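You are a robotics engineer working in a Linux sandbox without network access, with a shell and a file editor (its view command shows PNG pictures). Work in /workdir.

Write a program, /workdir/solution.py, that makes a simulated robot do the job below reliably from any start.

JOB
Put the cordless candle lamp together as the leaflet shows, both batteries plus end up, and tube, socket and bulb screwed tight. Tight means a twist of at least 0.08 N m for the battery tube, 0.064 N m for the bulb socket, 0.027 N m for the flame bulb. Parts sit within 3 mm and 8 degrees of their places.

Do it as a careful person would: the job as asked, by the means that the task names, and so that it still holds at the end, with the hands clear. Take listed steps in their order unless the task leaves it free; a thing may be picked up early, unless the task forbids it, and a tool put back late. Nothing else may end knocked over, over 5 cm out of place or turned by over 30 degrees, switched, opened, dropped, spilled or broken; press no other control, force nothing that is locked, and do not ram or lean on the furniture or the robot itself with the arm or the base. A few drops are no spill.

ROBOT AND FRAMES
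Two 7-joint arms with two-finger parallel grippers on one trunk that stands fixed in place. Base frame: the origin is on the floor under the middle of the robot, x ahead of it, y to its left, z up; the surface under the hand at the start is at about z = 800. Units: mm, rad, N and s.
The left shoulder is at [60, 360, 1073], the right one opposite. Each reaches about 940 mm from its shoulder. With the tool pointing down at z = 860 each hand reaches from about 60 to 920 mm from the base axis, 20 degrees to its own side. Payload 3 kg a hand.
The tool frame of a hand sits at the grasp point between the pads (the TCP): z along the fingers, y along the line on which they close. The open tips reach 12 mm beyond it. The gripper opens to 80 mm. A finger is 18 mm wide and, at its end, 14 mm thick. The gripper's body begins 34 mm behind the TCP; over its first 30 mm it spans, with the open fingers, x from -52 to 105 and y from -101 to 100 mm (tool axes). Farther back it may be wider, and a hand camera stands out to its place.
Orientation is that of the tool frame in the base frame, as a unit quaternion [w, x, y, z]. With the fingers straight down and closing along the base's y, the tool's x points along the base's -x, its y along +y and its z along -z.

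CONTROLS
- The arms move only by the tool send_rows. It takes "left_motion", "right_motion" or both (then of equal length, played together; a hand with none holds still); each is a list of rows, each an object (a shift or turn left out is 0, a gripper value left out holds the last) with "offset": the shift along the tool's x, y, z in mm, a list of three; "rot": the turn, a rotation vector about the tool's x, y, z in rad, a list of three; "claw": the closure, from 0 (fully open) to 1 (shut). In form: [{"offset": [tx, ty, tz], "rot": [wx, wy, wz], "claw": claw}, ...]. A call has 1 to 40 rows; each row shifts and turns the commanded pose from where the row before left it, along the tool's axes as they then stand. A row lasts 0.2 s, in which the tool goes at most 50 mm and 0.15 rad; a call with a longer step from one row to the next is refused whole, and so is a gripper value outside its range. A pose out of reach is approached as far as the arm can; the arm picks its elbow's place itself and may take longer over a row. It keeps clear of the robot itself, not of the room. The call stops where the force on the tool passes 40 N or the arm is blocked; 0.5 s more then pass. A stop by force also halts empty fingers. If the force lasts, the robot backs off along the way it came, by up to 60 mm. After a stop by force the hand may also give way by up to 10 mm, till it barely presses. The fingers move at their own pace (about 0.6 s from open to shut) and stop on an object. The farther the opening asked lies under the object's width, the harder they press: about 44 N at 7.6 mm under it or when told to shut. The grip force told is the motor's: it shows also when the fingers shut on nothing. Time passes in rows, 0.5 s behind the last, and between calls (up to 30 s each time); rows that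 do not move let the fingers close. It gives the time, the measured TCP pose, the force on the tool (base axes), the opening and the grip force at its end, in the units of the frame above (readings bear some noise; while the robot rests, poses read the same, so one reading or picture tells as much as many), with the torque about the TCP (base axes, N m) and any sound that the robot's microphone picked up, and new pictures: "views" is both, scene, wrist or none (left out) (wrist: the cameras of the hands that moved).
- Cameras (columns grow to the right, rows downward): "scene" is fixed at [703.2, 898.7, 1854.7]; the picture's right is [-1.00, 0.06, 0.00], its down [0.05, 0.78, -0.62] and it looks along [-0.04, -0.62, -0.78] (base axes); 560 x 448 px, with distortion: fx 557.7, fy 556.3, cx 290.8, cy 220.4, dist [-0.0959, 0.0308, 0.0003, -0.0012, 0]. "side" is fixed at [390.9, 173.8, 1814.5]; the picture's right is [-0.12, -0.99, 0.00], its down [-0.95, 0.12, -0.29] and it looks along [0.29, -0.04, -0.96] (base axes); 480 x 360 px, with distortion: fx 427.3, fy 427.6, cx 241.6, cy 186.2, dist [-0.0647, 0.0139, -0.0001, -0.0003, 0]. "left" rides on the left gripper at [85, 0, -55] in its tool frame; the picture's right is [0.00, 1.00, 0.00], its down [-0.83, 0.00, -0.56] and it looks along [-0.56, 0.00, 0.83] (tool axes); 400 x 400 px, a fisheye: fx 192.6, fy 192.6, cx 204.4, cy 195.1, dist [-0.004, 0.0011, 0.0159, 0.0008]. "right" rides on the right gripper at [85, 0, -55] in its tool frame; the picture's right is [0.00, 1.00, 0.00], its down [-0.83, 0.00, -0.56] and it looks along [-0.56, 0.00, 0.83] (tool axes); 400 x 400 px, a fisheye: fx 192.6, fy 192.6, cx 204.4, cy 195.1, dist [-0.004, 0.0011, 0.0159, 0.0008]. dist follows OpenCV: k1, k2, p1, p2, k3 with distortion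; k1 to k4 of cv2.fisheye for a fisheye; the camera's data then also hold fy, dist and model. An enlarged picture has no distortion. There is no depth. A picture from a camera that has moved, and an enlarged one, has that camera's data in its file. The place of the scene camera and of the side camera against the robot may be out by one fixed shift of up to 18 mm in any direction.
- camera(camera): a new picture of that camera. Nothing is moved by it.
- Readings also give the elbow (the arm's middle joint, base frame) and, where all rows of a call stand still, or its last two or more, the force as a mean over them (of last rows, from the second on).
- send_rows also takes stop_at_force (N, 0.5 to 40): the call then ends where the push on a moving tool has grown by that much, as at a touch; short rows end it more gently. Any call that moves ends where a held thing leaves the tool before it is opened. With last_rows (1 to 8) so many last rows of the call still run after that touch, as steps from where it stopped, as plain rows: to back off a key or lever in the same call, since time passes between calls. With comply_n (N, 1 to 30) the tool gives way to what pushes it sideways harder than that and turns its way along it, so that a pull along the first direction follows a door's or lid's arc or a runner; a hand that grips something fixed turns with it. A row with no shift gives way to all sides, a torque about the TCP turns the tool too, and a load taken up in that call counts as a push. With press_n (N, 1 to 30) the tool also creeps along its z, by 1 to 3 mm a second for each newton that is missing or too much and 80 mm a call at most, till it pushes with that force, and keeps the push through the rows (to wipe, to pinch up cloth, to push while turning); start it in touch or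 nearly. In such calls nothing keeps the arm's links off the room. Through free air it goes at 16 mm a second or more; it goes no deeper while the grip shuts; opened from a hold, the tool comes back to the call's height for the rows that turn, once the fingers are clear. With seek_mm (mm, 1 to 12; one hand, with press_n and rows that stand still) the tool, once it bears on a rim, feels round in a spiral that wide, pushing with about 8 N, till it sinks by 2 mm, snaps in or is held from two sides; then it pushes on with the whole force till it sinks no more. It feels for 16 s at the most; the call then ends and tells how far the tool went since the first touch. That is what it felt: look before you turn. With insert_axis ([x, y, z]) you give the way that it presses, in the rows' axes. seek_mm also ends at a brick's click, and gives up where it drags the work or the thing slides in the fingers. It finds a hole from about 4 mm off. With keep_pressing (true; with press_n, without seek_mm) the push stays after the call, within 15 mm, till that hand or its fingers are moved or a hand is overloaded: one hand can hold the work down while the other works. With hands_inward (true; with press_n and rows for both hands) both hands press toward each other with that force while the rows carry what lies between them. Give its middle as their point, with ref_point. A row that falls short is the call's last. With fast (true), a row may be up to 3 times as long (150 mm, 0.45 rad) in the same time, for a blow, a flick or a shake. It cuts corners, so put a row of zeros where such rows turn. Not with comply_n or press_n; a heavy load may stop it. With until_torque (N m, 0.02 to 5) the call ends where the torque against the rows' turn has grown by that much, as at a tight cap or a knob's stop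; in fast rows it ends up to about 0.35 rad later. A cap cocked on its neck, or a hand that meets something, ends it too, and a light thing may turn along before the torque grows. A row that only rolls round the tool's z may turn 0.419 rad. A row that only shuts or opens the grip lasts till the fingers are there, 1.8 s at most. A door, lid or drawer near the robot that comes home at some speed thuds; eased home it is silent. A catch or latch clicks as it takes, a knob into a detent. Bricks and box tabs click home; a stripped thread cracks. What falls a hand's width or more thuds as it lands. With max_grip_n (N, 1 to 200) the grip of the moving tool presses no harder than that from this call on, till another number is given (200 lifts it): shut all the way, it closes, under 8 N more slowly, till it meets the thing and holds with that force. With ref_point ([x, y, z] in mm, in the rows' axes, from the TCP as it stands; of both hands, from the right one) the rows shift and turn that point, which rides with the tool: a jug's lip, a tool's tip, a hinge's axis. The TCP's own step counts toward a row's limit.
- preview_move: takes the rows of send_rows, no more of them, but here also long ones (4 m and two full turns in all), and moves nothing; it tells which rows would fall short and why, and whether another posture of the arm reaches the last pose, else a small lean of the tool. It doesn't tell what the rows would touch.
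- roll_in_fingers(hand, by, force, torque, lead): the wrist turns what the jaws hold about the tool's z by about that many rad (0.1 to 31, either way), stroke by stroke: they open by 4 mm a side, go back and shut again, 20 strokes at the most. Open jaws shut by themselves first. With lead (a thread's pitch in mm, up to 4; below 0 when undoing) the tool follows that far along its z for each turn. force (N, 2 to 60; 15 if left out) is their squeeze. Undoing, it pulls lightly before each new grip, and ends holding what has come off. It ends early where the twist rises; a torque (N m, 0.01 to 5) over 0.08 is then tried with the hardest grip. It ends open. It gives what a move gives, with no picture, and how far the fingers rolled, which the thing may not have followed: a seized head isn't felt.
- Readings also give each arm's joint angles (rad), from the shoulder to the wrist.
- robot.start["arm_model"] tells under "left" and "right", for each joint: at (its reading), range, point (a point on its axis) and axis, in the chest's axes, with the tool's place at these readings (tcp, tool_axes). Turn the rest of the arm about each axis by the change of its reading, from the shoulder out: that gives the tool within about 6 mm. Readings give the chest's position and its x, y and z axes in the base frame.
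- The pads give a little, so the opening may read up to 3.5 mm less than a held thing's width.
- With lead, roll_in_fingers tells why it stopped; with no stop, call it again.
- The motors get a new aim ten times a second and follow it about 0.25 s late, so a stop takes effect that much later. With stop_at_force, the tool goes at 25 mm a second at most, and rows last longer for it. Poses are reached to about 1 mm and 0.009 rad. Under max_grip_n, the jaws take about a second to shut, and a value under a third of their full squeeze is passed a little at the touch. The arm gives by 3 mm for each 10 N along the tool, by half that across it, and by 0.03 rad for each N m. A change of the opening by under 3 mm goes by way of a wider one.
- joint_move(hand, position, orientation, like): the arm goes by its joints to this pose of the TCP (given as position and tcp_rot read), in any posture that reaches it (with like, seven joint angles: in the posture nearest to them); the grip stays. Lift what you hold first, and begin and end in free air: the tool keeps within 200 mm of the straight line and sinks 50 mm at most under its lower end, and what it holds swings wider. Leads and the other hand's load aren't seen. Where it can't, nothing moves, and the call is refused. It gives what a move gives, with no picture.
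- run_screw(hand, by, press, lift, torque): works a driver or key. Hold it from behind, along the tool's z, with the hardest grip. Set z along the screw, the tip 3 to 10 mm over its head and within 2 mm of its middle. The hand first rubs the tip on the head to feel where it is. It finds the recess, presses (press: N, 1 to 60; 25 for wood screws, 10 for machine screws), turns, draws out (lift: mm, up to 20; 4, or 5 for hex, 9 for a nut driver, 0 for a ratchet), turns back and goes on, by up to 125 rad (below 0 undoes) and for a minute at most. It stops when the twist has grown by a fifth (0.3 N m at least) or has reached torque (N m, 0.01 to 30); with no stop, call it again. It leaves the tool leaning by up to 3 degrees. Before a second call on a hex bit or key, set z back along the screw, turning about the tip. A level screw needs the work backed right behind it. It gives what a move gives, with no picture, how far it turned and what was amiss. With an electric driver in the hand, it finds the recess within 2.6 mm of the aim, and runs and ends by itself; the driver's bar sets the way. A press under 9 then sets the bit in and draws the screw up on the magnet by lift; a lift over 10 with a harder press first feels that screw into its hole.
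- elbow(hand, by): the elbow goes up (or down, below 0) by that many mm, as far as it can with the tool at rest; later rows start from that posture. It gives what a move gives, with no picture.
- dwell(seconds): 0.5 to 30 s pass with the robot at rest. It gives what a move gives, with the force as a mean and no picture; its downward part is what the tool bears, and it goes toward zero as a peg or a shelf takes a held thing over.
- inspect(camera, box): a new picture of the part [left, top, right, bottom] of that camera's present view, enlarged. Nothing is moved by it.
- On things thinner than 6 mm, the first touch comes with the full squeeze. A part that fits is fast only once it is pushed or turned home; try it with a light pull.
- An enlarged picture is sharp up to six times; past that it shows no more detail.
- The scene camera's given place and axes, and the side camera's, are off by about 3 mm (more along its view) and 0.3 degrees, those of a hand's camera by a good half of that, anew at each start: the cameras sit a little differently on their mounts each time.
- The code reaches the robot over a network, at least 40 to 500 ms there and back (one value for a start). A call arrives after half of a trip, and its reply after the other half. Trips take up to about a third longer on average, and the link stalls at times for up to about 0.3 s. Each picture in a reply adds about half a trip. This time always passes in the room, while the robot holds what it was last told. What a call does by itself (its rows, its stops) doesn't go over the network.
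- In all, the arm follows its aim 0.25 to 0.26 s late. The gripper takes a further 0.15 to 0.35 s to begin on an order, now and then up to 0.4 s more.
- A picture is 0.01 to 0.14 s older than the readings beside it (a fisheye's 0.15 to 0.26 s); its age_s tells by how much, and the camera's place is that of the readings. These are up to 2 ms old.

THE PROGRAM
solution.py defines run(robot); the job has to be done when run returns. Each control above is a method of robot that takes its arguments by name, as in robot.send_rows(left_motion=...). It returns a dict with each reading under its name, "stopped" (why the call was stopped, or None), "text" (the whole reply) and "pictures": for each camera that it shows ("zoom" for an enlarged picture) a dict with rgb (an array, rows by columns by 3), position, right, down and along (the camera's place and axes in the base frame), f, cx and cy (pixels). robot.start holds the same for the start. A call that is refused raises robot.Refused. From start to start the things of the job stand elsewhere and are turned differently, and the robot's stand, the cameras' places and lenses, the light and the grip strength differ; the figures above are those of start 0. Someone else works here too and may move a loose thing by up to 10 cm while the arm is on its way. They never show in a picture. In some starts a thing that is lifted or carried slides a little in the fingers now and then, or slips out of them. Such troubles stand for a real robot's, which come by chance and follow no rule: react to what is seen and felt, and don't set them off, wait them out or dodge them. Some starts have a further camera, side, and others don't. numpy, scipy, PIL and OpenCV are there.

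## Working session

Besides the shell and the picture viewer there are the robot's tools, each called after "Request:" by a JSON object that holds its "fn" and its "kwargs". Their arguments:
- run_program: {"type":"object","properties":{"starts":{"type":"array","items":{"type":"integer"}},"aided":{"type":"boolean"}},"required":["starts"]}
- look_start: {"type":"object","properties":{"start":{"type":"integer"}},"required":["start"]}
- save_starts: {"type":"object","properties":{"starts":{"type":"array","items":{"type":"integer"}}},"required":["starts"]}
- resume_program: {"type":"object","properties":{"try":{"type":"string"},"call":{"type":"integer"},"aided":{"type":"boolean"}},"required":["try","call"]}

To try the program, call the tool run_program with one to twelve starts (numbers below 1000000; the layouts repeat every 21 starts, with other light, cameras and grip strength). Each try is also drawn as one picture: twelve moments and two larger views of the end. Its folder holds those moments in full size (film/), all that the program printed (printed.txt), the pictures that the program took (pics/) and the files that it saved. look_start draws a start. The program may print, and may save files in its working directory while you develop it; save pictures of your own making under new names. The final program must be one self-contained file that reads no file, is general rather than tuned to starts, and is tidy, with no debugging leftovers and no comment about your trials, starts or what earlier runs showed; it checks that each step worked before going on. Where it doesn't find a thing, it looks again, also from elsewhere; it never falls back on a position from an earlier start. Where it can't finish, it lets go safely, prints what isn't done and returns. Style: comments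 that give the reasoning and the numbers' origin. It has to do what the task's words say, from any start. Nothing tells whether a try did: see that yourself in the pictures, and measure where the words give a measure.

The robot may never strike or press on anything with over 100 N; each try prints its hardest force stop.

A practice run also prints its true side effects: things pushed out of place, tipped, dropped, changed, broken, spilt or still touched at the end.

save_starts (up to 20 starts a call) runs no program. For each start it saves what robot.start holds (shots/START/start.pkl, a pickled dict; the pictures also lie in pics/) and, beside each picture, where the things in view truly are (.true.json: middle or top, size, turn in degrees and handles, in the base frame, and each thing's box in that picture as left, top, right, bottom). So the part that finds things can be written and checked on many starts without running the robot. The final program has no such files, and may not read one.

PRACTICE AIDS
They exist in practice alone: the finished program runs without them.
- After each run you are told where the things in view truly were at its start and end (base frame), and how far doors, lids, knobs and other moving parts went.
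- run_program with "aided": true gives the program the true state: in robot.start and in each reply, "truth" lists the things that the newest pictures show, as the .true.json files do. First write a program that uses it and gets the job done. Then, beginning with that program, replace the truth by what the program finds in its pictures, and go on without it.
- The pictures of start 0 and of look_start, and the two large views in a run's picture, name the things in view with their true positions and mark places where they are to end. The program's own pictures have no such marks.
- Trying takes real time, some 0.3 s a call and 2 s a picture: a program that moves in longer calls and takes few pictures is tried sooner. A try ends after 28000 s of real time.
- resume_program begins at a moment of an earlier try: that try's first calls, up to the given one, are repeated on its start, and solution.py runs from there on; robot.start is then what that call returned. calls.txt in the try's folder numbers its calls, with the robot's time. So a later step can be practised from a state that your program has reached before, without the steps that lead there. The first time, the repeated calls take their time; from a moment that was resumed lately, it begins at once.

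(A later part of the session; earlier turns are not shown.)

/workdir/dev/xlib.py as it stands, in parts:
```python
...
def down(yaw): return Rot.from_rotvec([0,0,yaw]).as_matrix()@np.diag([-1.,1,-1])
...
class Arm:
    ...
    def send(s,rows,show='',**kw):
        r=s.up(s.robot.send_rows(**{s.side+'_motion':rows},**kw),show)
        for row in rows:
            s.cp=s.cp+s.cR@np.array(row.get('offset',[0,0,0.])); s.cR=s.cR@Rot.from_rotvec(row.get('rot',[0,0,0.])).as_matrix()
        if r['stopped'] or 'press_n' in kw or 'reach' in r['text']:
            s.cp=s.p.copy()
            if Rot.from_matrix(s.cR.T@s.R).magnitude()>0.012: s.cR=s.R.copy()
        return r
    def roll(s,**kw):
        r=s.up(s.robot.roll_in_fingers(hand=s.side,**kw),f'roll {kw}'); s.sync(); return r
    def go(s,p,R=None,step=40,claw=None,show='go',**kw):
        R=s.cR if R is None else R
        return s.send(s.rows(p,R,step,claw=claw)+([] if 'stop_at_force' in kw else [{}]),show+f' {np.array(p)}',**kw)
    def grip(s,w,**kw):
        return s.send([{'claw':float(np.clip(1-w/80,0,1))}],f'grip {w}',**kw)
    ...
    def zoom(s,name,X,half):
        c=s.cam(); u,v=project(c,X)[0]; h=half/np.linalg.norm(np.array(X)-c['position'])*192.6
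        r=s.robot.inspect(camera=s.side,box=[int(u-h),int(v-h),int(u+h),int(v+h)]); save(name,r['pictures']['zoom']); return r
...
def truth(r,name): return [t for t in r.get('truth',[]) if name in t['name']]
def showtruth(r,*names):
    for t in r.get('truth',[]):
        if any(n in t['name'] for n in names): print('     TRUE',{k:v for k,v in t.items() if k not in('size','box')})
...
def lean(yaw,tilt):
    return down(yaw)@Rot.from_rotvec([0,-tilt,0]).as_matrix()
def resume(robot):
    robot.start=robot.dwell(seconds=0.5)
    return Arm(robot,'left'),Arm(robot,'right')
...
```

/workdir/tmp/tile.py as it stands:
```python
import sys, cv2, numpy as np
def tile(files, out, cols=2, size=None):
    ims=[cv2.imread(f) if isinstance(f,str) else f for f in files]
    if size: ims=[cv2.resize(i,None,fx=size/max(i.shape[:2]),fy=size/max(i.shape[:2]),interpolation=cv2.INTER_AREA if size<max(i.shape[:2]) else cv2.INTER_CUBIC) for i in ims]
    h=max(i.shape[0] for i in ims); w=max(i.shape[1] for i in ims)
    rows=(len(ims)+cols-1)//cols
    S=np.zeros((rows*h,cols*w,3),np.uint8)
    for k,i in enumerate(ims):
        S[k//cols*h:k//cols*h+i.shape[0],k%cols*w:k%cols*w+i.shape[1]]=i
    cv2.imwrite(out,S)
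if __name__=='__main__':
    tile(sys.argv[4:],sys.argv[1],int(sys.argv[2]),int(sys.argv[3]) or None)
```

```bash
cd /workdir; cut -c1-330 runs/009_start5/printed.txt | sed 's/ T=\[[^]]*\]//; s/ \[\]$//' | grep -v "^\[ \[" | head -60
```

```text
[go [ 695.9  -81.7 1010. ]] t=129.5 p=[ 696.4  -81.8 1009.7] rv=[-0.004, 0.002, 0.0] F=[-0.3 -0.1 -0.5] w=29.2 g=0.0
[696. -82.]
[go [ 606 -380  846]] t=134.2 p=[ 606.3 -380.5  846. ] rv=[-0.004, 0.002, 0.0] F=[-0.5 -0.7 -0.3] w=32.0 g=0.1
[grip 0] t=136.0 p=[ 606.3 -380.5  845.9] rv=[-0.004, 0.002, 0.0] F=[ 0.  -0.6  0. ] w=13.2 g=26.3
[go [ 606 -380 1010]] t=137.8 p=[ 605.9 -380.5 1010.6] rv=[-0.006, 0.002, 0.0] F=[-0.2  0.2  0.1] w=13.2 g=26.3
[go [ 698.  -82. 1010.]] t=141.0 p=[ 698.6  -82.  1009.9] rv=[-0.002, -0.002, -0.002] F=[0.3 0.5 0.4] w=13.2 g=26.7
[go [ 698.  -82. 1000.]] t=142.7 p=[698.6 -82.  999.6] rv=[-0.002, -0.002, -0.002] F=[-0.6  0.2  0.2] w=13.2 g=26.6
[go [698. -82. 964.]] t=143.9 p=[698.7 -81.9 995.8] rv=[-0.002, -0.002, -0.002] F=[1.4 0.8 0.7] w=13.2 g=26.6 ["stopped in row 3 (right hand): the force on the tool changed by as much as was asked; the commanded pose now lies on the row's line, as far along as t"]
[seek] t=151.1 p=[696.1 -81.2 962.4] rv=[-0.006, 0.002, -0.002] F=[-0.8  0.5  0.6] w=13.2 g=26.6 ['the right tool went since the first touch: [-2.6, 0.6, -33.3]', 'stopped in row 2 (right hand): it sank and bears again, or is held from two sides; the commanded pose is now the measured one']
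     TRUE {'name': 'weighted lamp foot', 'centre': [696.0, -82.0, 820.0], 'yaw': 103.0, 'tilt': 0, 'foot_top_z': [800.0, 840.0]}
     TRUE {'name': 'battery', 'centre': [696.0, -81.0, 942.0], 'yaw': 35.0, 'tilt': 1, 'foot_top_z': [917.0, 967.0]}
     TRUE {'name': 'battery', 'centre': [757.0, -235.0, 825.0], 'yaw': 28.0, 'tilt': 0, 'foot_top_z': [800.0, 850.0]}
     TRUE {'name': 'battery tube', 'centre': [696.0, -82.0, 890.0], 'yaw': 160.0, 'tilt': 0, 'foot_top_z': [830.0, 950.0]}
[go [696.1 -81.2 964. ]] t=152.1 p=[696.  -81.3 963.4] rv=[-0.006, 0.002, -0.002] F=[0.2 0.5 0.3] w=13.2 g=26.4
[grip 24] t=153.4 p=[695.9 -81.2 964.2] rv=[-0.006, 0.002, -0.002] F=[ 0.2 -0.2 -0.2] w=24.1 g=0.0
[go [ 696.  -82. 1010.]] t=154.6 p=[ 696.1  -81.5 1010.4] rv=[-0.006, 0.002, -0.002] F=[ 0.8 -0.4 -0.3] w=24.1 g=0.0
     TRUE {'name': 'weighted lamp foot', 'centre': [696.0, -82.0, 820.0], 'yaw': 103.0, 'tilt': 0, 'foot_top_z': [800.0, 840.0]}
     TRUE {'name': 'battery', 'centre': [697.0, -82.0, 873.0], 'yaw': 35.0, 'tilt': 0, 'foot_top_z': [848.0, 898.0]}
     TRUE {'name': 'battery', 'centre': [757.0, -235.0, 825.0], 'yaw': 28.0, 'tilt': 0, 'foot_top_z': [800.0, 850.0]}
     TRUE {'name': 'battery tube', 'centre': [696.0, -82.0, 890.0], 'yaw': 160.0, 'tilt': 0, 'foot_top_z': [830.0, 950.0]}
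[go [ 757 -235  846]] t=158.5 p=[ 756.6 -235.4  847.8] rv=[-0.006, 0.002, -0.002] F=[-0.6  0.5 -0.6] w=32.3 g=0.2
[grip 0] t=160.1 p=[ 756.6 -235.5  847.8] rv=[-0.006, 0.002, -0.002] F=[-0.7  0.2  0.1] w=13.1 g=26.6
[go [ 757 -235 1010]] t=161.9 p=[ 756.4 -234.7 1011.6] rv=[-0.006, 0.002, -0.002] F=[ 0.  -0.2  0.1] w=13.1 g=26.0
[go [ 696.   -79.5 1010. ]] t=163.8 p=[ 696.3  -79.5 1009.6] rv=[-0.006, 0.002, -0.002] F=[0.7 0.2 0.1] w=13.1 g=25.7
[go [ 696.   -79.5 1000. ]] t=164.8 p=[696.1 -79.2 999.3] rv=[-0.006, 0.002, -0.002] F=[-0.2 -0.8 -0.3] w=13.1 g=26.5
[go [696.  -79.5 964. ]] t=165.9 p=[696.4 -79.  997.6] rv=[-0.006, 0.002, -0.002] F=[0.1 0.2 0.5] w=13.1 g=26.3 ["stopped in row 2 (right hand): the force on the tool changed by as much as was asked; the commanded pose now lies on the row's line, as far along as t"]
[seek] t=172.6 p=[696.3 -82.2 962.4] rv=[-0.002, -0.002, -0.002] F=[0.2 0.2 0.5] w=13.2 g=27.8 ['the right tool went since the first touch: [-0.2, -3.3, -35.1]', 'stopped in row 2 (right hand): it sank and bears again, or is held from two sides; the commanded pose is now the measured one']
     TRUE {'name': 'weighted lamp foot', 'centre': [696.0, -82.0, 820.0], 'yaw': 103.0, 'tilt': 0, 'foot_top_z': [800.0, 840.0]}
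     TRUE {'name': 'battery', 'centre': [697.0, -82.0, 873.0], 'yaw': 35.0, 'tilt': 0, 'foot_top_z': [848.0, 898.0]}
     TRUE {'name': 'battery', 'centre': [696.0, -82.0, 940.0], 'yaw': 30.0, 'tilt': 1, 'foot_top_z': [915.0, 965.0]}
     TRUE {'name': 'battery tube', 'centre': [696.0, -82.0, 890.0], 'yaw': 160.0, 'tilt': 0, 'foot_top_z': [830.0, 950.0]}
[go [696.3 -82.2 964. ]] t=173.6 p=[696.3 -82.4 963.3] rv=[-0.002, -0.002, -0.002] F=[-0.4  0.7 -0.7] w=13.2 g=26.9
[grip 24] t=174.8 p=[696.3 -82.5 963.7] rv=[-0.002, -0.002, -0.002] F=[0.3 0.9 0.5] w=24.1 g=0.0
[go [ 696.  -82. 1010.]] t=176.1 p=[ 696.2  -82.4 1009.7] rv=[-0.002, -0.002, -0.002] F=[0.2 0.2 0.1] w=24.1 g=0.1
     TRUE {'name': 'weighted lamp foot', 'centre': [696.0, -82.0, 820.0], 'yaw': 103.0, 'tilt': 0, 'foot_top_z': [800.0, 840.0]}
     TRUE {'name': 'battery', 'centre': [697.0, -82.0, 873.0], 'yaw': 35.0, 'tilt': 0, 'foot_top_z': [848.0, 898.0]}
     TRUE {'name': 'battery', 'centre': [696.0, -81.0, 923.0], 'yaw': 22.0, 'tilt': 0, 'foot_top_z': [898.0, 948.0]}
     TRUE {'name': 'battery tube', 'centre': [696.0, -82.0, 890.0], 'yaw': 160.0, 'tilt': 0, 'foot_top_z': [830.0, 950.0]}
[go [ 598   -8 1010]] t=177.8 p=[ 598.1   -7.7 1008.8] rv=[-0.002, -0.004, -0.002] F=[ 0.1  0.6 -0.1] w=44.2 g=0.0
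[go [598  -8 886]] t=179.4 p=[598.6  -7.8 885.4] rv=[-0.002, -0.002, -0.002] F=[ 0.   0.2 -0.5] w=44.2 g=0.1
[grip 0] t=181.2 p=[598.7  -7.9 885.3] rv=[-0.002, -0.002, -0.002] F=[0.4 0.3 0.8] w=24.8 g=27.1
[go [ 598   -8 1060]] t=183.0 p=[ 598.5   -9.1 1058.7] rv=[-0.002, -0.002, -0.002] F=[ 0.2 -1.   0.7] w=24.8 g=26.9
[go [ 696.  -82. 1060.]] t=184.6 p=[ 695.8  -81.9 1059. ] rv=[-0.002, -0.002, -0.002] F=[ 0.3 -0.5 -1.1] w=24.8 g=27.5
[go [ 694.5  -83.5 1042. ]] t=185.7 p=[ 694.1  -83.9 1041.7] rv=[-0.002, -0.002, -0.002] F=[ 0.1 -0.6 -0.8] w=24.8 g=27.2
[go [694.5 -83.5 925. ]] t=186.9 p=[ 694.5  -83.4 1035.2] rv=[-0.002, -0.002, -0.002] F=[-0.5  0.3  0.4] w=24.8 g=27.5 ["stopped in row 3 (right hand): the force on the tool changed by as much as was asked; the commanded pose now lies on the row's line, as far along as t"]
[seek] t=196.5 p=[697.4 -82.6 955.3] rv=[0.002, -0.006, -0.002] F=[ 0.1 -0.6 -0.2] w=24.8 g=26.9 ['the right tool went since the first touch: [2.7, 1.0, -79.7]']
[go [697.4 -82.6 925. ]] t=198.7 p=[697.1 -82.3 929. ] rv=[0.002, -0.006, -0.002] F=[-1.1 -0.7  0.4] w=24.8 g=26.5 ["stopped in row 7 (right hand): the force on the tool changed by as much as was asked; the commanded pose now lies on the row's line, as far along as t"]
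[grip 36] t=199.9 p=[697.1 -82.3 929. ] rv=[0.004, -0.01, -0.002] F=[ 0.6  0.8 -0.4] w=35.9 g=0.0
[go [ 696.  -82. 1010.]] t=201.3 p=[ 694.8  -82.4 1010. ] rv=[0.006, -0.01, -0.002] F=[-0.3 -0.1 -0.4] w=35.9 g=0.0
     TRUE {'name': 'weighted lamp foot', 'centre': [696.0, -82.0, 820.0], 'yaw': 103.0, 'tilt': 0, 'foot_top_z': [800.0, 840.0]}
     TRUE {'name': 'battery', 'centre': [697.0, -82.0, 873.0], 'yaw': 35.0, 'tilt': 0, 'foot_top_z': [848.0, 898.0]}
     TRUE {'name': 'battery', 'centre': [696.0, -81.0, 923.0], 'yaw': 22.0, 'tilt': 0, 'foot_top_z': [898.0, 948.0]}
     TRUE {'name': 'candle sleeve', 'centre': [697.0, -82.0, 892.0], 'yaw': -86.0, 'tilt': 0, 'foot_top_z': [844.0, 940.0]}
     TRUE {'name': 'battery tube', 'centre': [696.0, -82.0, 890.0], 'yaw': 160.0, 'tilt': 0, 'foot_top_z': [830.0, 950.0]}
[go [ 582 -133 1010]] t=203.6 p=[ 580.5 -134.1 1008.1] rv=[0.002, -0.006, 0.902] F=[ 0.  -0.8  0.7] w=71.5 g=0.0
[go [ 582 -133  900]] t=205.0 p=[ 582.1 -131.9  899.2] rv=[0.002, -0.004, 0.9] F=[ 0.  -0.3  0. ] w=71.5 g=0.1
[go [ 582.  -133.   813.5]] t=209.2 p=[ 582.8 -132.5  812.6] rv=[0.002, -0.004, 0.9] F=[-0.1  0.2  0.1] w=71.5 g=0.1
[grip 0] t=211.2 p=[ 582.8 -132.5  812.6] rv=[0.002, -0.004, 0.9] F=[-0.3  0.1 -0.2] w=51.7 g=19.2
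[go [ 582 -133  990]] t=213.0 p=[ 580.1 -133.1  989.7] rv=[0.002, -0.012, 0.9] F=[-0.8 -0.8 -0.3] w=51.7 g=18.5
[go [696. -82. 990.]] t=215.2 p=[694.7 -82.  990. ] rv=[0.004, -0.008, 0.0] F=[-0.6 -0.9  0.1] w=51.7 g=19.4
```

```bash
cd /workdir; cat > dev/x1.py <<'E'
def run(robot):
    L,R=resume(robot)
    L.go([480,400,1100],down(0))
    R.go([R.p[0],R.p[1],1010],down(0),views='wrist',claw=0.45)
    ax=np.array(truth(R.r,'foot')[0]['centre'][:2]); print(ax)
    b=[641,187]
    R.go([620,170,1010],down(0))
    R.go([*b,880],down(0))
    R.zoom('so0',[*b,815],25)
    R.go([*b,814],down(0),step=5,stop_at_force=5)
    R.grip(0,max_grip_n=25)
    R.go([630,180,1000],down(0))
    R.go([*ax,1000],down(0),views='wrist')
    R.go([*ax,972],down(0))
    R.zoom('so1',[*ax,960],30)
    L.go([590,90,990],lean(-1.0,1.0))
    L.zoom('so2',[*ax,955],25)
    R.go([*ax,950],down(0),step=2,stop_at_force=3)
    showtruth(L.zoom('so3',[*ax,955],25),'socket')
    R.send([{}]*2,'seek',press_n=6,seek_mm=3)
    showtruth(L.zoom('so4',[*ax,955],25),'socket')
    for i in range(6):
        R.roll(by=6.3,force=15,lead=1.0,torque=0.07)
        showtruth(L.zoom(f's{i}',[*ax,955],25),'socket','foot')
        if R.r['stopped']: break
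E
cat dev/xlib.py dev/x1.py > solution.py; tail -1 runs/009_start5/calls.txt
```

```text
82 241.6 s inspect
```

Request:
{"fn": "resume_program", "kwargs": {"try": "009_start5", "call": 82, "aided": true}}

```text
start 5: the program ran to its end; ended at 395 s after 24 calls; force stops 0; side effects: none; picture: runs/010_start5/film.png
truly, at the start (base frame, mm): weighted lamp foot middle [694.0, -80.0, 820.0], turned 140.0 degrees; battery middle [606.0, -380.0, 825.0], turned 35.0 degrees; battery middle [757.0, -235.0, 825.0], turned 28.0 degrees; candle sleeve middle [598.0, -8.0, 848.0], turned -86.0 degrees; holly ring middle [582.0, -133.0, 808.0], turned -93.0 degrees; battery tube middle [578.0, 98.0, 860.0], turned -167.0 degrees; bulb socket middle [641.0, 187.0, 811.0], turned 104.0 degrees; flame bulb middle [596.0, -207.0, 829.0], turned 53.0 degrees; leaflet middle [787.0, 229.0, 933.0], turned -88.0 degrees; drilled parts block middle [680.0, -300.0, 810.0], turned -90.0 degrees; top wrapping sideboard drawer middle [674.0, 250.0, 630.0], slid to 0.0 (shut 0.0, open 308.0)
truly, at the end (base frame, mm): weighted lamp foot middle [696.0, -81.0, 820.0], turned 105.0 degrees; battery middle [696.0, -81.0, 873.0], turned 35.0 degrees; battery middle [696.0, -81.0, 923.0], turned 32.0 degrees; candle sleeve middle [696.0, -81.0, 892.0], turned -78.0 degrees; holly ring middle [697.0, -81.0, 852.0], turned -141.0 degrees; battery tube middle [696.0, -81.0, 890.0], turned 161.0 degrees; bulb socket middle [696.0, -81.0, 954.0], turned 116.0 degrees; flame bulb middle [596.0, -207.0, 829.0], turned 53.0 degrees; leaflet middle [787.0, 229.0, 933.0], turned -88.0 degrees; drilled parts block middle [680.0, -300.0, 810.0], turned -90.0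 degrees; top wrapping sideboard drawer middle [674.0, 250.0, 630.0], slid to 0.0 (shut 0.0, open 308.0)
truly, parts that move: top wrapping sideboard drawer slides from 0 (shut) to 308 (open) mm: 0 at the start, 0 to 0 on the way, 0 at the end; right wrapping sideboard door turns from 0 (shut) to 108 (open) degrees: 0 at the start, 0 to 0 on the way, 0 at the end; middle wrapping sideboard drawer slides from 0 (shut) to 308 (open) mm: 0 at the start, 0 to 0 on the way, 0 at the end
, -0.002] F=[ 0.   0.3 -1.1] T=[-0.02, -0.01, -0.04] w=24.9 g=24.2 []
[go [696. -82. 972.]] t=262.8 p=[695.2 -81.3 971.9] rv=[0.002, 0.002, -0.002] F=[ 0.2 -0.5  0.2] T=[0.02, -0.02, -0.01] w=24.9 g=24.8 []
[go [590  90 990]] t=266.8 p=[589.6  90.3 990. ] rv=[-0.497, -0.915, -0.913] F=[ 0.2 -0.1 -0.1] T=[-0.05, -0.03, 0.0] w=80.0 g=0.0 []
[go [696. -82. 950.]] t=268.8 p=[695.6 -81.2 964.1] rv=[0.002, 0.002, -0.002] F=[ 0.1 -0.2  0.1] T=[-0.02, 0.02, 0.02] w=24.9 g=24.6 ["stopped in row 6 (right hand): the force on the tool changed by as much as was asked; the commanded pose now lies on the row's line, as far along as t"]
     TRUE {'name': 'bulb socket', 'centre': [697.0, -81.0, 960.0], 'yaw': 104.0, 'tilt': 0, 'foot_top_z': [949.0, 971.0]}
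[seek] t=286.2 p=[695.6 -80.8 960.2] rv=[-0.002, 0.002, 0.022] F=[ 0.8 -3.4  5.7] T=[-0.14, 0.04, 0.03] w=24.9 g=24.1 ['the right tool went since the first touch: [0.1, 0.3, -3.1]']
     TRUE {'name': 'bulb socket', 'centre': [697.0, -81.0, 957.0], 'yaw': 107.0, 'tilt': 0, 'foot_top_z': [946.0, 968.0]}
[roll {'by': 6.3, 'force': 15, 'lead': 1.0, 'torque': 0.07}] t=315.2 p=[696.5 -81.1 959.1] rv=[0.004, 0.006, -0.014] F=[-0.6 -0.6 -0.1] T=[0.01, 0.0, -0.01] w=38.8 g=0.0 ['fingers rolled: 6.301', 'strokes: 3']
     TRUE {'name': 'weighted lamp foot', 'centre': [697.0, -81.0, 820.0], 'yaw': 105.0, 'tilt': 0, 'foot_top_z': [800.0, 840.0]}
     TRUE {'name': 'bulb socket', 'centre': [697.0, -81.0, 956.0], 'yaw': 105.0, 'tilt': 0, 'foot_top_z': [945.0, 967.0]}
[roll {'by': 6.3, 'force': 15, 'lead': 1.0, 'torque': 0.07}] t=346.2 p=[696.8 -81.  957.6] rv=[0.01, 0.014, -0.034] F=[ 0.2 -0.4 -0.3] T=[-0.01, 0.01, -0.01] w=38.8 g=0.0 ['fingers rolled: 6.301', 'strokes: 3']
     TRUE {'name': 'weighted lamp foot', 'centre': [697.0, -81.0, 820.0], 'yaw': 104.0, 'tilt': 0, 'foot_top_z': [800.0, 840.0]}
     TRUE {'name': 'bulb socket', 'centre': [697.0, -81.0, 955.0], 'yaw': 104.0, 'tilt': 0, 'foot_top_z': [944.0, 966.0]}
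[roll {'by': 6.3, 'force': 15, 'lead': 1.0, 'torque': 0.07}] t=395.0 p=[696.2 -81.3 956.7] rv=[0.015, 0.002, 1.175] F=[0.8 0.3 0.4] T=[-0.05, -0.01, 0.0] w=39.8 g=0.0 ['fingers rolled: 5.498', 'strokes: 6', 'stopped: the twist at the wrist rose to the torque asked for']
     TRUE {'name': 'weighted lamp foot', 'centre': [696.0, -81.0, 820.0], 'yaw': 105.0, 'tilt': 0, 'foot_top_z': [800.0, 840.0]}
     TRUE {'name': 'bulb socket', 'centre': [696.0, -81.0, 954.0], 'yaw': 116.0, 'tilt': 0, 'foot_top_z': [943.0, 965.0]}
```

```bash
cd /workdir; cut -c1-330 runs/010_start5/printed.txt | sed 's/ \[\]$//' | head -60;  cd runs/010_start5; python3 ../../tmp/tile.py ../../tmp/a.png 4 0 so?.png s?.png
```

```text
[go [ 480  400 1100]] t=246.8 p=[ 480.   398.9 1098.9] rv=[0.0, 0.002, -0.004] F=[0.5 0.1 1.3] T=[0.01, 0.0, 0.03] w=80.0 g=0.0
[go [ 698.7  -82.4 1010. ]] t=248.4 p=[ 698.7  -82.2 1010.1] rv=[0.002, 0.002, -0.002] F=[-0.3 -0.5 -0.1] T=[-0.01, 0.02, -0.02] w=43.4 g=0.0
[696. -82.]
[go [ 620  170 1010]] t=250.8 p=[ 619.2  170.6 1011.4] rv=[0.002, 0.002, -0.002] F=[ 0.5 -0.4  0.8] T=[0.01, 0.01, -0.01] w=43.4 g=0.1
[go [641 187 880]] t=252.4 p=[639.3 187.  880.1] rv=[0.002, 0.002, -0.002] F=[-0.4 -0.5  0.2] T=[0.0, -0.01, -0.01] w=43.4 g=0.1
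[go [641 187 814]] t=256.0 p=[639.9 187.3 814.6] rv=[0.002, 0.002, -0.002] F=[-0.1 -1.4  0.4] T=[0.03, 0.0, 0.02] w=43.4 g=0.1
[grip 0] t=257.8 p=[639.9 187.3 814.4] rv=[0.002, 0.002, -0.002] F=[ 0.8  0.  -0.2] T=[-0.03, 0.0, 0.0] w=24.9 g=24.2
[go [ 630  180 1000]] t=259.6 p=[ 629.   180.4 1001.4] rv=[0.002, 0.002, -0.002] F=[0.2 1.1 0. ] T=[0.01, 0.01, 0.01] w=24.9 g=24.3
[go [ 696.  -82. 1000.]] t=261.8 p=[ 696.9  -82.  1000.6] rv=[0.002, 0.002, -0.002] F=[ 0.   0.3 -1.1] T=[-0.02, -0.01, -0.04] w=24.9 g=24.2
[go [696. -82. 972.]] t=262.8 p=[695.2 -81.3 971.9] rv=[0.002, 0.002, -0.002] F=[ 0.2 -0.5  0.2] T=[0.02, -0.02, -0.01] w=24.9 g=24.8
[go [590  90 990]] t=266.8 p=[589.6  90.3 990. ] rv=[-0.497, -0.915, -0.913] F=[ 0.2 -0.1 -0.1] T=[-0.05, -0.03, 0.0] w=80.0 g=0.0
[go [696. -82. 950.]] t=268.8 p=[695.6 -81.2 964.1] rv=[0.002, 0.002, -0.002] F=[ 0.1 -0.2  0.1] T=[-0.02, 0.02, 0.02] w=24.9 g=24.6 ["stopped in row 6 (right hand): the force on the tool changed by as much as was asked; the commanded pose now lies on the row's line, as far along as t"]
     TRUE {'name': 'bulb socket', 'centre': [697.0, -81.0, 960.0], 'yaw': 104.0, 'tilt': 0, 'foot_top_z': [949.0, 971.0]}
[seek] t=286.2 p=[695.6 -80.8 960.2] rv=[-0.002, 0.002, 0.022] F=[ 0.8 -3.4  5.7] T=[-0.14, 0.04, 0.03] w=24.9 g=24.1 ['the right tool went since the first touch: [0.1, 0.3, -3.1]']
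     TRUE {'name': 'bulb socket', 'centre': [697.0, -81.0, 957.0], 'yaw': 107.0, 'tilt': 0, 'foot_top_z': [946.0, 968.0]}
[roll {'by': 6.3, 'force': 15, 'lead': 1.0, 'torque': 0.07}] t=315.2 p=[696.5 -81.1 959.1] rv=[0.004, 0.006, -0.014] F=[-0.6 -0.6 -0.1] T=[0.01, 0.0, -0.01] w=38.8 g=0.0 ['fingers rolled: 6.301', 'strokes: 3']
     TRUE {'name': 'weighted lamp foot', 'centre': [697.0, -81.0, 820.0], 'yaw': 105.0, 'tilt': 0, 'foot_top_z': [800.0, 840.0]}
     TRUE {'name': 'bulb socket', 'centre': [697.0, -81.0, 956.0], 'yaw': 105.0, 'tilt': 0, 'foot_top_z': [945.0, 967.0]}
[roll {'by': 6.3, 'force': 15, 'lead': 1.0, 'torque': 0.07}] t=346.2 p=[696.8 -81.  957.6] rv=[0.01, 0.014, -0.034] F=[ 0.2 -0.4 -0.3] T=[-0.01, 0.01, -0.01] w=38.8 g=0.0 ['fingers rolled: 6.301', 'strokes: 3']
     TRUE {'name': 'weighted lamp foot', 'centre': [697.0, -81.0, 820.0], 'yaw': 104.0, 'tilt': 0, 'foot_top_z': [800.0, 840.0]}
     TRUE {'name': 'bulb socket', 'centre': [697.0, -81.0, 955.0], 'yaw': 104.0, 'tilt': 0, 'foot_top_z': [944.0, 966.0]}
[roll {'by': 6.3, 'force': 15, 'lead': 1.0, 'torque': 0.07}] t=395.0 p=[696.2 -81.3 956.7] rv=[0.015, 0.002, 1.175] F=[0.8 0.3 0.4] T=[-0.05, -0.01, 0.0] w=39.8 g=0.0 ['fingers rolled: 5.498', 'strokes: 6', 'stopped: the twist at the wrist rose to the torque asked for']
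     TRUE {'name': 'weighted lamp foot', 'centre': [696.0, -81.0, 820.0], 'yaw': 105.0, 'tilt': 0, 'foot_top_z': [800.0, 840.0]}
     TRUE {'name': 'bulb socket', 'centre': [696.0, -81.0, 954.0], 'yaw': 116.0, 'tilt': 0, 'foot_top_z': [943.0, 965.0]}
```

View /workdir/tmp/a.png

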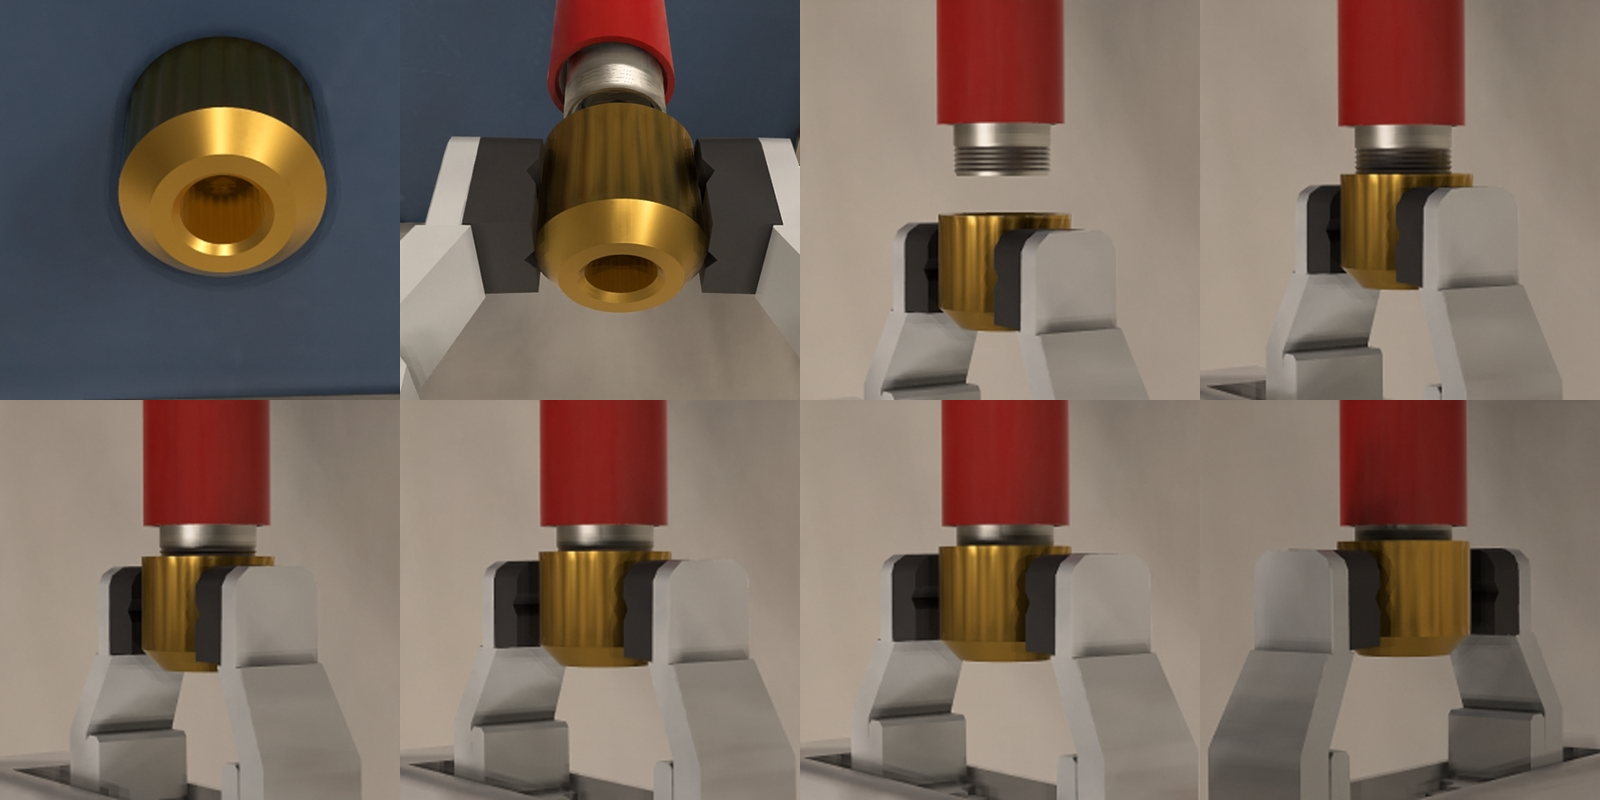

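```bash
cd /workdir; cat > dev/x1.py <<'E'
def run(robot):
    L,R=resume(robot)
    R.go([R.p[0],R.p[1],1030],down(0),views='wrist',claw=0.5)
    ax=np.array(truth(R.r,'foot')[0]['centre'][:2]); print(ax)
    b=[596,-207]
    R.go([*b,1030],down(0))
    R.go([*b,880],down(0))
    R.zoom('bu0',[*b,830],40)
    R.go([*b,829],down(0),step=5,stop_at_force=5)
    R.grip(0,max_grip_n=12)
    R.zoom('bu1',[*b,825],35)
    R.go([*b,1010],down(0))
    R.go([*ax,1010],down(0))
    R.go([*ax,1000],down(0))
    R.zoom('bu2',[*ax,975],30)
    L.zoom('bu3',[*ax,995],40)
    R.go([*ax,980],down(0),step=2,stop_at_force=2)
    showtruth(L.zoom('bu4',[*ax,975],25),'bulb')
    if R.p[2]>992: R.send([{}]*2,'seek',press_n=3,seek_mm=3)
    for i in range(3):
        for k in range(3):
            if i or k:
                R.grip(29); R.send([{'rot':[0,0,-.4]}]*5,'back'); R.grip(0,max_grip_n=12)
            R.send([{'rot':[0,0,.3]}]*(5 if not(i or k) else 7),'turn',press_n=2,until_torque=0.06)
            if R.r['stopped']: break
        showtruth(L.zoom(f's{i}',[*ax,975],25),'bulb','foot')
        if R.r['stopped']: break
E
cat dev/xlib.py dev/x1.py > solution.py; tail -1 runs/010_start5/calls.txt
```

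```text
106 395.1 s inspect
```

Request:
{"fn": "resume_program", "kwargs": {"try": "010_start5", "call": 106, "aided": true}}

```text
start 5: the program ran to its end; ended at 458 s after 51 calls; force stops 0; side effects: lamp bulb is still touched; picture: runs/011_start5/film.png
truly, at the start (base frame, mm): weighted lamp foot middle [694.0, -80.0, 820.0], turned 140.0 degrees; battery middle [606.0, -380.0, 825.0], turned 35.0 degrees; battery middle [757.0, -235.0, 825.0], turned 28.0 degrees; candle sleeve middle [598.0, -8.0, 848.0], turned -86.0 degrees; holly ring middle [582.0, -133.0, 808.0], turned -93.0 degrees; battery tube middle [578.0, 98.0, 860.0], turned -167.0 degrees; bulb socket middle [641.0, 187.0, 811.0], turned 104.0 degrees; flame bulb middle [596.0, -207.0, 829.0], turned 53.0 degrees; leaflet middle [787.0, 229.0, 933.0], turned -88.0 degrees; drilled parts block middle [680.0, -300.0, 810.0], turned -90.0 degrees; top wrapping sideboard drawer middle [674.0, 250.0, 630.0], slid to 0.0 (shut 0.0, open 308.0)
truly, at the end (base frame, mm): weighted lamp foot middle [692.0, -81.0, 821.0], turned 90.0 degrees; candle sleeve middle [692.0, -80.0, 893.0], turned -94.0 degrees; holly ring middle [692.0, -81.0, 853.0], turned -156.0 degrees; battery tube middle [693.0, -81.0, 891.0], turned 146.0 degrees; bulb socket middle [693.0, -81.0, 955.0], turned 101.0 degrees; flame bulb middle [693.0, -80.0, 985.0], turned 119.0 degrees; leaflet middle [787.0, 229.0, 933.0], turned -88.0 degrees; drilled parts block middle [680.0, -300.0, 810.0], turned -90.0 degrees; top wrapping sideboard drawer middle [674.0, 250.0, 630.0], slid to 0.0 (shut 0.0, open 308.0)
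truly, parts that move: top wrapping sideboard drawer slides from 0 (shut) to 308 (open) mm: 0 at the start, 0 to 0 on the way, 0 at the end; middle wrapping sideboard drawer slides from 0 (shut) to 308 (open) mm: 0 at the start, 0 to 0 on the way, 0 at the end; right wrapping sideboard door turns from 0 (shut) to 108 (open) degrees: 0 at the start, 0 to 0 on the way, 0 at the end
03, -0.03, 0.01] w=20.4 g=10.9 []
[turn] t=437.8 p=[693.3 -82.8 981.3] rv=[-0.0, 0.007, -2.007] F=[-0.9  0.4  0.4] T=[0.16, 0.05, 0.02] w=20.4 g=11.1 []
     TRUE {'name': 'weighted lamp foot', 'centre': [693.0, -83.0, 820.0], 'yaw': 91.0, 'tilt': 0, 'foot_top_z': [800.0, 840.0]}
     TRUE {'name': 'bulb socket', 'centre': [693.0, -82.0, 954.0], 'yaw': 102.0, 'tilt': 0, 'foot_top_z': [943.0, 965.0]}
     TRUE {'name': 'flame bulb', 'centre': [693.0, -82.0, 986.0], 'yaw': 85.0, 'tilt': 0, 'foot_top_z': [957.0, 1016.0]}
[grip 29] t=439.2 p=[693.6 -81.7 982.5] rv=[0.002, 0.005, -2.001] F=[-0.3 -0.1 -0.4] T=[0.0, 0.01, -0.03] w=29.5 g=0.1 []
[back] t=440.8 p=[693.3 -81.  982.1] rv=[0.002, 0.004, 0.008] F=[-0.2  0.4 -0.2] T=[0.02, -0.04, -0.01] w=29.5 g=0.1 []
[grip 0] t=442.4 p=[693.4 -82.2 981.8] rv=[0.002, 0.004, -0.006] F=[ 0.4 -0.9 -0.1] T=[-0.01, -0.01, 0.03] w=20.4 g=10.9 []
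[turn] t=444.5 p=[693.1 -82.9 981. ] rv=[0.002, 0.005, -2.113] F=[-0.3 -0.2  0.2] T=[0.18, 0.11, 0.06] w=20.4 g=10.8 []
[grip 29] t=445.7 p=[693.3 -81.5 980.9] rv=[-0.002, 0.005, -2.102] F=[ 1.  -0.2  0.3] T=[-0.04, 0.01, 0.0] w=29.7 g=0.0 []
[back] t=447.3 p=[693.5 -81.3 980.6] rv=[0.002, 0.004, -0.096] F=[ 0.3 -0.5  0.6] T=[-0.01, -0.01, -0.02] w=29.7 g=0.0 []
[grip 0] t=448.9 p=[693.4 -81.9 980.6] rv=[0.002, 0.006, -0.102] F=[ 0.   0.3 -0.5] T=[-0.02, 0.0, 0.0] w=20.4 g=10.9 []
[turn] t=451.1 p=[693.8 -80.7 980.7] rv=[-0.0, 0.002, -2.208] F=[-0.3 -0.7  1.6] T=[-0.13, 0.05, 0.02] w=20.1 g=10.2 []
[grip 29] t=452.3 p=[693.6 -81.2 980.6] rv=[-0.0, 0.002, -2.206] F=[-0.3 -0.1  0.5] T=[-0.01, -0.02, 0.02] w=29.2 g=0.1 []
[back] t=453.9 p=[693.6 -81.7 980. ] rv=[0.004, 0.004, -0.196] F=[ 0.4 -0.8  1.2] T=[-0.01, 0.05, -0.01] w=29.2 g=0.1 []
[grip 0] t=455.7 p=[692.9 -81.4 980.1] rv=[0.0, 0.002, -0.198] F=[-2.5 -0.7 -0.7] T=[0.02, 0.01, 0.01] w=20.5 g=10.6 []
[turn] t=457.8 p=[693.1 -81.3 979.8] rv=[-0.002, -0.002, -2.239] F=[-1.8 -1.9  1.6] T=[0.03, 0.1, 0.01] w=20.5 g=10.8 ['right hand out of reach, approached as far as the arm can: row 7 (row 7: joint 7 at its end (1 is at the shoulder); short by 0.0 mm and 0.07 rad)']
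     TRUE {'name': 'weighted lamp foot', 'centre': [692.0, -81.0, 820.0], 'yaw': 90.0, 'tilt': 0, 'foot_top_z': [800.0, 841.0]}
     TRUE {'name': 'bulb socket', 'centre': [693.0, -81.0, 954.0], 'yaw': 102.0, 'tilt': 1, 'foot_top_z': [943.0, 966.0]}
     TRUE {'name': 'flame bulb', 'centre': [693.0, -81.0, 985.0], 'yaw': 119.0, 'tilt': 1, 'foot_top_z': [955.0, 1014.0]}
```

```bash
cd /workdir; cut -c1-330 runs/011_start5/printed.txt | sed 's/ \[\]$//' | head -60;  cd runs/011_start5; python3 ../../tmp/tile.py ../../tmp/a.png 4 0 bu?.png s?.png
```

```text
[go [ 694.2  -81.7 1030. ]] t=387.5 p=[ 694.2  -82.  1029.8] rv=[0.002, 0.002, -0.002] F=[ 0.2 -0.1  0.2] T=[0.02, 0.01, -0.04] w=39.6 g=0.1
[694. -82.]
[go [ 596 -207 1030]] t=389.3 p=[ 594.9 -206.7 1029.8] rv=[0.002, 0.002, 0.0] F=[-0.8 -0.3  0.2] T=[-0.03, 0.0, -0.02] w=39.6 g=0.0
[go [ 596 -207  880]] t=390.9 p=[ 594.6 -207.   880.6] rv=[0.002, 0.004, 0.0] F=[ 0.2  0.5 -0.5] T=[0.03, 0.01, 0.01] w=39.6 g=0.0
[go [ 596 -207  829]] t=393.9 p=[ 595.2 -205.9  829.5] rv=[0.002, 0.002, 0.0] F=[-0.2  0.4 -0.1] T=[0.0, 0.01, -0.03] w=39.6 g=0.1
[grip 0] t=396.3 p=[ 595.2 -205.9  829.3] rv=[0.002, 0.002, 0.0] F=[-0.8  0.  -1.1] T=[0.02, 0.01, 0.01] w=20.2 g=7.5
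[go [ 596 -207 1010]] t=398.3 p=[ 596.6 -207.4 1009.5] rv=[0.002, 0.002, 0.0] F=[-0.7  0.1 -0.2] T=[0.01, 0.0, -0.01] w=20.2 g=7.0
[go [ 694.  -82. 1010.]] t=399.9 p=[ 692.8  -81.3 1009.8] rv=[0.002, 0.004, 0.0] F=[ 0.2  0.3 -0.1] T=[0.01, 0.01, -0.01] w=20.2 g=8.1
[go [ 694.  -82. 1000.]] t=400.9 p=[ 693.6  -81.3 1000.5] rv=[0.002, 0.002, 0.0] F=[-0.8 -0.7 -0.5] T=[-0.04, 0.0, 0.01] w=20.2 g=7.4
[go [694. -82. 980.]] t=403.4 p=[693.3 -81.7 989.1] rv=[0.002, 0.002, 0.0] F=[-0.8  0.4 -0.6] T=[-0.01, 0.04, -0.01] w=20.2 g=6.9 ["stopped in row 7 (right hand): the force on the tool changed by as much as was asked; the commanded pose now lies on the row's line, as far along as t"]
     TRUE {'name': 'bulb socket', 'centre': [694.0, -82.0, 954.0], 'yaw': 105.0, 'tilt': 0, 'foot_top_z': [943.0, 965.0]}
     TRUE {'name': 'flame bulb', 'centre': [695.0, -82.0, 989.0], 'yaw': 53.0, 'tilt': 0, 'foot_top_z': [960.0, 1019.0]}
[turn] t=405.2 p=[694.1 -81.9 989. ] rv=[0.004, 0.002, -1.509] F=[-0.8  1.4  2.3] T=[0.04, 0.05, 0.02] w=20.2 g=7.3
[grip 29] t=406.4 p=[693.9 -82.  987.7] rv=[0.004, 0.002, -1.504] F=[0.9 0.4 0.2] T=[0.0, -0.01, 0.01] w=29.5 g=0.1
[back] t=408.0 p=[693.9 -81.9 987.6] rv=[-0.002, 0.004, 0.507] F=[0.2 0.6 0.1] T=[-0.02, -0.03, 0.02] w=29.5 g=0.1
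[grip 0] t=409.8 p=[693.9 -82.2 987.5] rv=[0.0, -0.002, 0.495] F=[-0.7 -0.4  1. ] T=[0.0, -0.02, 0.02] w=20.6 g=10.3
[turn] t=412.0 p=[694.  -81.5 987. ] rv=[-0.0, 0.002, -1.605] F=[1.7 0.2 2.4] T=[0.01, -0.07, -0.01] w=20.6 g=10.8
[grip 29] t=413.2 p=[693.6 -81.9 986.2] rv=[0.002, 0.002, -1.608] F=[-0.1  0.1 -0.2] T=[0.01, -0.03, 0.04] w=29.7 g=0.2
[back] t=414.8 p=[693.5 -81.4 986.3] rv=[-0.004, 0.0, 0.403] F=[0.9 0.3 0.4] T=[0.01, -0.01, -0.06] w=29.7 g=0.2
[grip 0] t=416.4 p=[693.7 -81.9 986.1] rv=[0.0, 0.002, 0.399] F=[0.2 0.2 1.1] T=[-0.01, 0.03, 0.02] w=20.8 g=10.6
[turn] t=418.4 p=[693.6 -81.7 985.4] rv=[0.005, -0.0, -1.712] F=[2.3 0.9 2.4] T=[0.03, -0.07, 0.01] w=20.8 g=10.7
     TRUE {'name': 'weighted lamp foot', 'centre': [694.0, -82.0, 820.0], 'yaw': 93.0, 'tilt': 0, 'foot_top_z': [800.0, 840.0]}
     TRUE {'name': 'bulb socket', 'centre': [694.0, -82.0, 954.0], 'yaw': 105.0, 'tilt': 0, 'foot_top_z': [943.0, 965.0]}
     TRUE {'name': 'flame bulb', 'centre': [694.0, -82.0, 988.0], 'yaw': 85.0, 'tilt': 0, 'foot_top_z': [958.0, 1017.0]}
[grip 29] t=419.6 p=[693.1 -82.2 984.3] rv=[0.002, -0.0, -1.708] F=[0.9 0.8 1.3] T=[0.02, 0.01, 0.0] w=28.8 g=0.1
[back] t=421.2 p=[693.6 -81.3 984.4] rv=[0.0, 0.0, 0.305] F=[-0.5  0.1  0.1] T=[-0.04, -0.01, -0.04] w=28.8 g=0.1
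[grip 0] t=422.8 p=[693.8 -81.7 984.5] rv=[0.002, 0.0, 0.299] F=[ 0.4 -0.4  0.3] T=[-0.02, 0.01, 0.02] w=20.6 g=11.4
[turn] t=424.9 p=[694.1 -82.5 983.9] rv=[0.007, 0.005, -1.809] F=[0.7 2.5 3.5] T=[0.12, 0.1, 0.01] w=20.6 g=11.3
[grip 29] t=426.2 p=[693.6 -81.3 983.3] rv=[0.002, 0.002, -1.805] F=[-0.4  0.8 -0.1] T=[0.06, 0.0, 0.01] w=29.3 g=0.2
[back] t=427.8 p=[693.1 -81.7 983. ] rv=[-0.002, 0.002, 0.206] F=[0.3 0.3 0.8] T=[-0.01, 0.01, 0.01] w=29.3 g=0.1
[grip 0] t=429.4 p=[693.7 -81.6 983.3] rv=[-0.004, 0.002, 0.198] F=[ 1.5 -0.4  1. ] T=[0.0, 0.05, 0.03] w=19.8 g=10.5
[turn] t=431.5 p=[693.3 -82.2 981.7] rv=[0.002, 0.009, -1.913] F=[ 0.4  1.  -0.1] T=[0.07, 0.08, 0.04] w=20.1 g=10.8
[grip 29] t=432.5 p=[693.8 -81.4 982.9] rv=[-0.0, 0.007, -1.9] F=[-0.1 -0.2  0.1] T=[0.01, -0.02, 0.01] w=29.2 g=0.1
[back] t=434.1 p=[693.3 -81.8 982.9] rv=[0.004, 0.0, 0.104] F=[ 0.6 -0.2  1.2] T=[0.03, -0.03, -0.01] w=29.2 g=0.0
[grip 0] t=435.7 p=[693.3 -82.1 983. ] rv=[0.004, 0.0, 0.1] F=[-0.3 -0.7  0.6] T=[-0.03, -0.03, 0.01] w=20.4 g=10.9
[turn] t=437.8 p=[693.3 -82.8 981.3] rv=[-0.0, 0.007, -2.007] F=[-0.9  0.4  0.4] T=[0.16, 0.05, 0.02] w=20.4 g=11.1
     TRUE {'name': 'weighted lamp foot', 'centre': [693.0, -83.0, 820.0], 'yaw': 91.0, 'tilt': 0, 'foot_top_z': [800.0, 840.0]}
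     TRUE {'name': 'bulb socket', 'centre': [693.0, -82.0, 954.0], 'yaw': 102.0, 'tilt': 0, 'foot_top_z': [943.0, 965.0]}
     TRUE {'name': 'flame bulb', 'centre': [693.0, -82.0, 986.0], 'yaw': 85.0, 'tilt': 0, 'foot_top_z': [957.0, 1016.0]}
[grip 29] t=439.2 p=[693.6 -81.7 982.5] rv=[0.002, 0.005, -2.001] F=[-0.3 -0.1 -0.4] T=[0.0, 0.01, -0.03] w=29.5 g=0.1
[back] t=440.8 p=[693.3 -81.  982.1] rv=[0.002, 0.004, 0.008] F=[-0.2  0.4 -0.2] T=[0.02, -0.04, -0.01] w=29.5 g=0.1
[grip 0] t=442.4 p=[693.4 -82.2 981.8] rv=[0.002, 0.004, -0.006] F=[ 0.4 -0.9 -0.1] T=[-0.01, -0.01, 0.03] w=20.4 g=10.9
[turn] t=444.5 p=[693.1 -82.9 981. ] rv=[0.002, 0.005, -2.113] F=[-0.3 -0.2  0.2] T=[0.18, 0.11, 0.06] w=20.4 g=10.8
[grip 29] t=445.7 p=[693.3 -81.5 980.9] rv=[-0.002, 0.005, -2.102] F=[ 1.  -0.2  0.3] T=[-0.04, 0.01, 0.0] w=29.7 g=0.0
[back] t=447.3 p=[693.5 -81.3 980.6] rv=[0.002, 0.004, -0.096] F=[ 0.3 -0.5  0.6] T=[-0.01, -0.01, -0.02] w=29.7 g=0.0
[grip 0] t=448.9 p=[693.4 -81.9 980.6] rv=[0.002, 0.006, -0.102] F=[ 0.   0.3 -0.5] T=[-0.02, 0.0, 0.0] w=20.4 g=10.9
[turn] t=451.1 p=[693.8 -80.7 980.7] rv=[-0.0, 0.002, -2.208] F=[-0.3 -0.7  1.6] T=[-0.13, 0.05, 0.02] w=20.1 g=10.2
[grip 29] t=452.3 p=[693.6 -81.2 980.6] rv=[-0.0, 0.002, -2.206] F=[-0.3 -0.1  0.5] T=[-0.01, -0.02, 0.02] w=29.2 g=0.1
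[back] t=453.9 p=[693.6 -81.7 980. ] rv=[0.004, 0.004, -0.196] F=[ 0.4 -0.8  1.2] T=[-0.01, 0.05, -0.01] w=29.2 g=0.1
[grip 0] t=455.7 p=[692.9 -81.4 980.1] rv=[0.0, 0.002, -0.198] F=[-2.5 -0.7 -0.7] T=[0.02, 0.01, 0.01] w=20.5 g=10.6
[turn] t=457.8 p=[693.1 -81.3 979.8] rv=[-0.002, -0.002, -2.239] F=[-1.8 -1.9  1.6] T=[0.03, 0.1, 0.01] w=20.5 g=10.8 ['right hand out of reach, approached as far as the arm can: row 7 (row 7: joint 7 at its end (1 is at the shoulder); short by 0.0 mm and 0.07 rad)']
     TRUE {'name': 'weighted lamp foot', 'centre': [692.0, -81.0, 820.0], 'yaw': 90.0, 'tilt': 0, 'foot_top_z': [800.0, 841.0]}
     TRUE {'name': 'bulb socket', 'centre': [693.0, -81.0, 954.0], 'yaw': 102.0, 'tilt': 1, 'foot_top_z': [943.0, 966.0]}
     TRUE {'name': 'flame bulb', 'centre': [693.0, -81.0, 985.0], 'yaw': 119.0, 'tilt': 1, 'foot_top_z': [955.0, 1014.0]}
```

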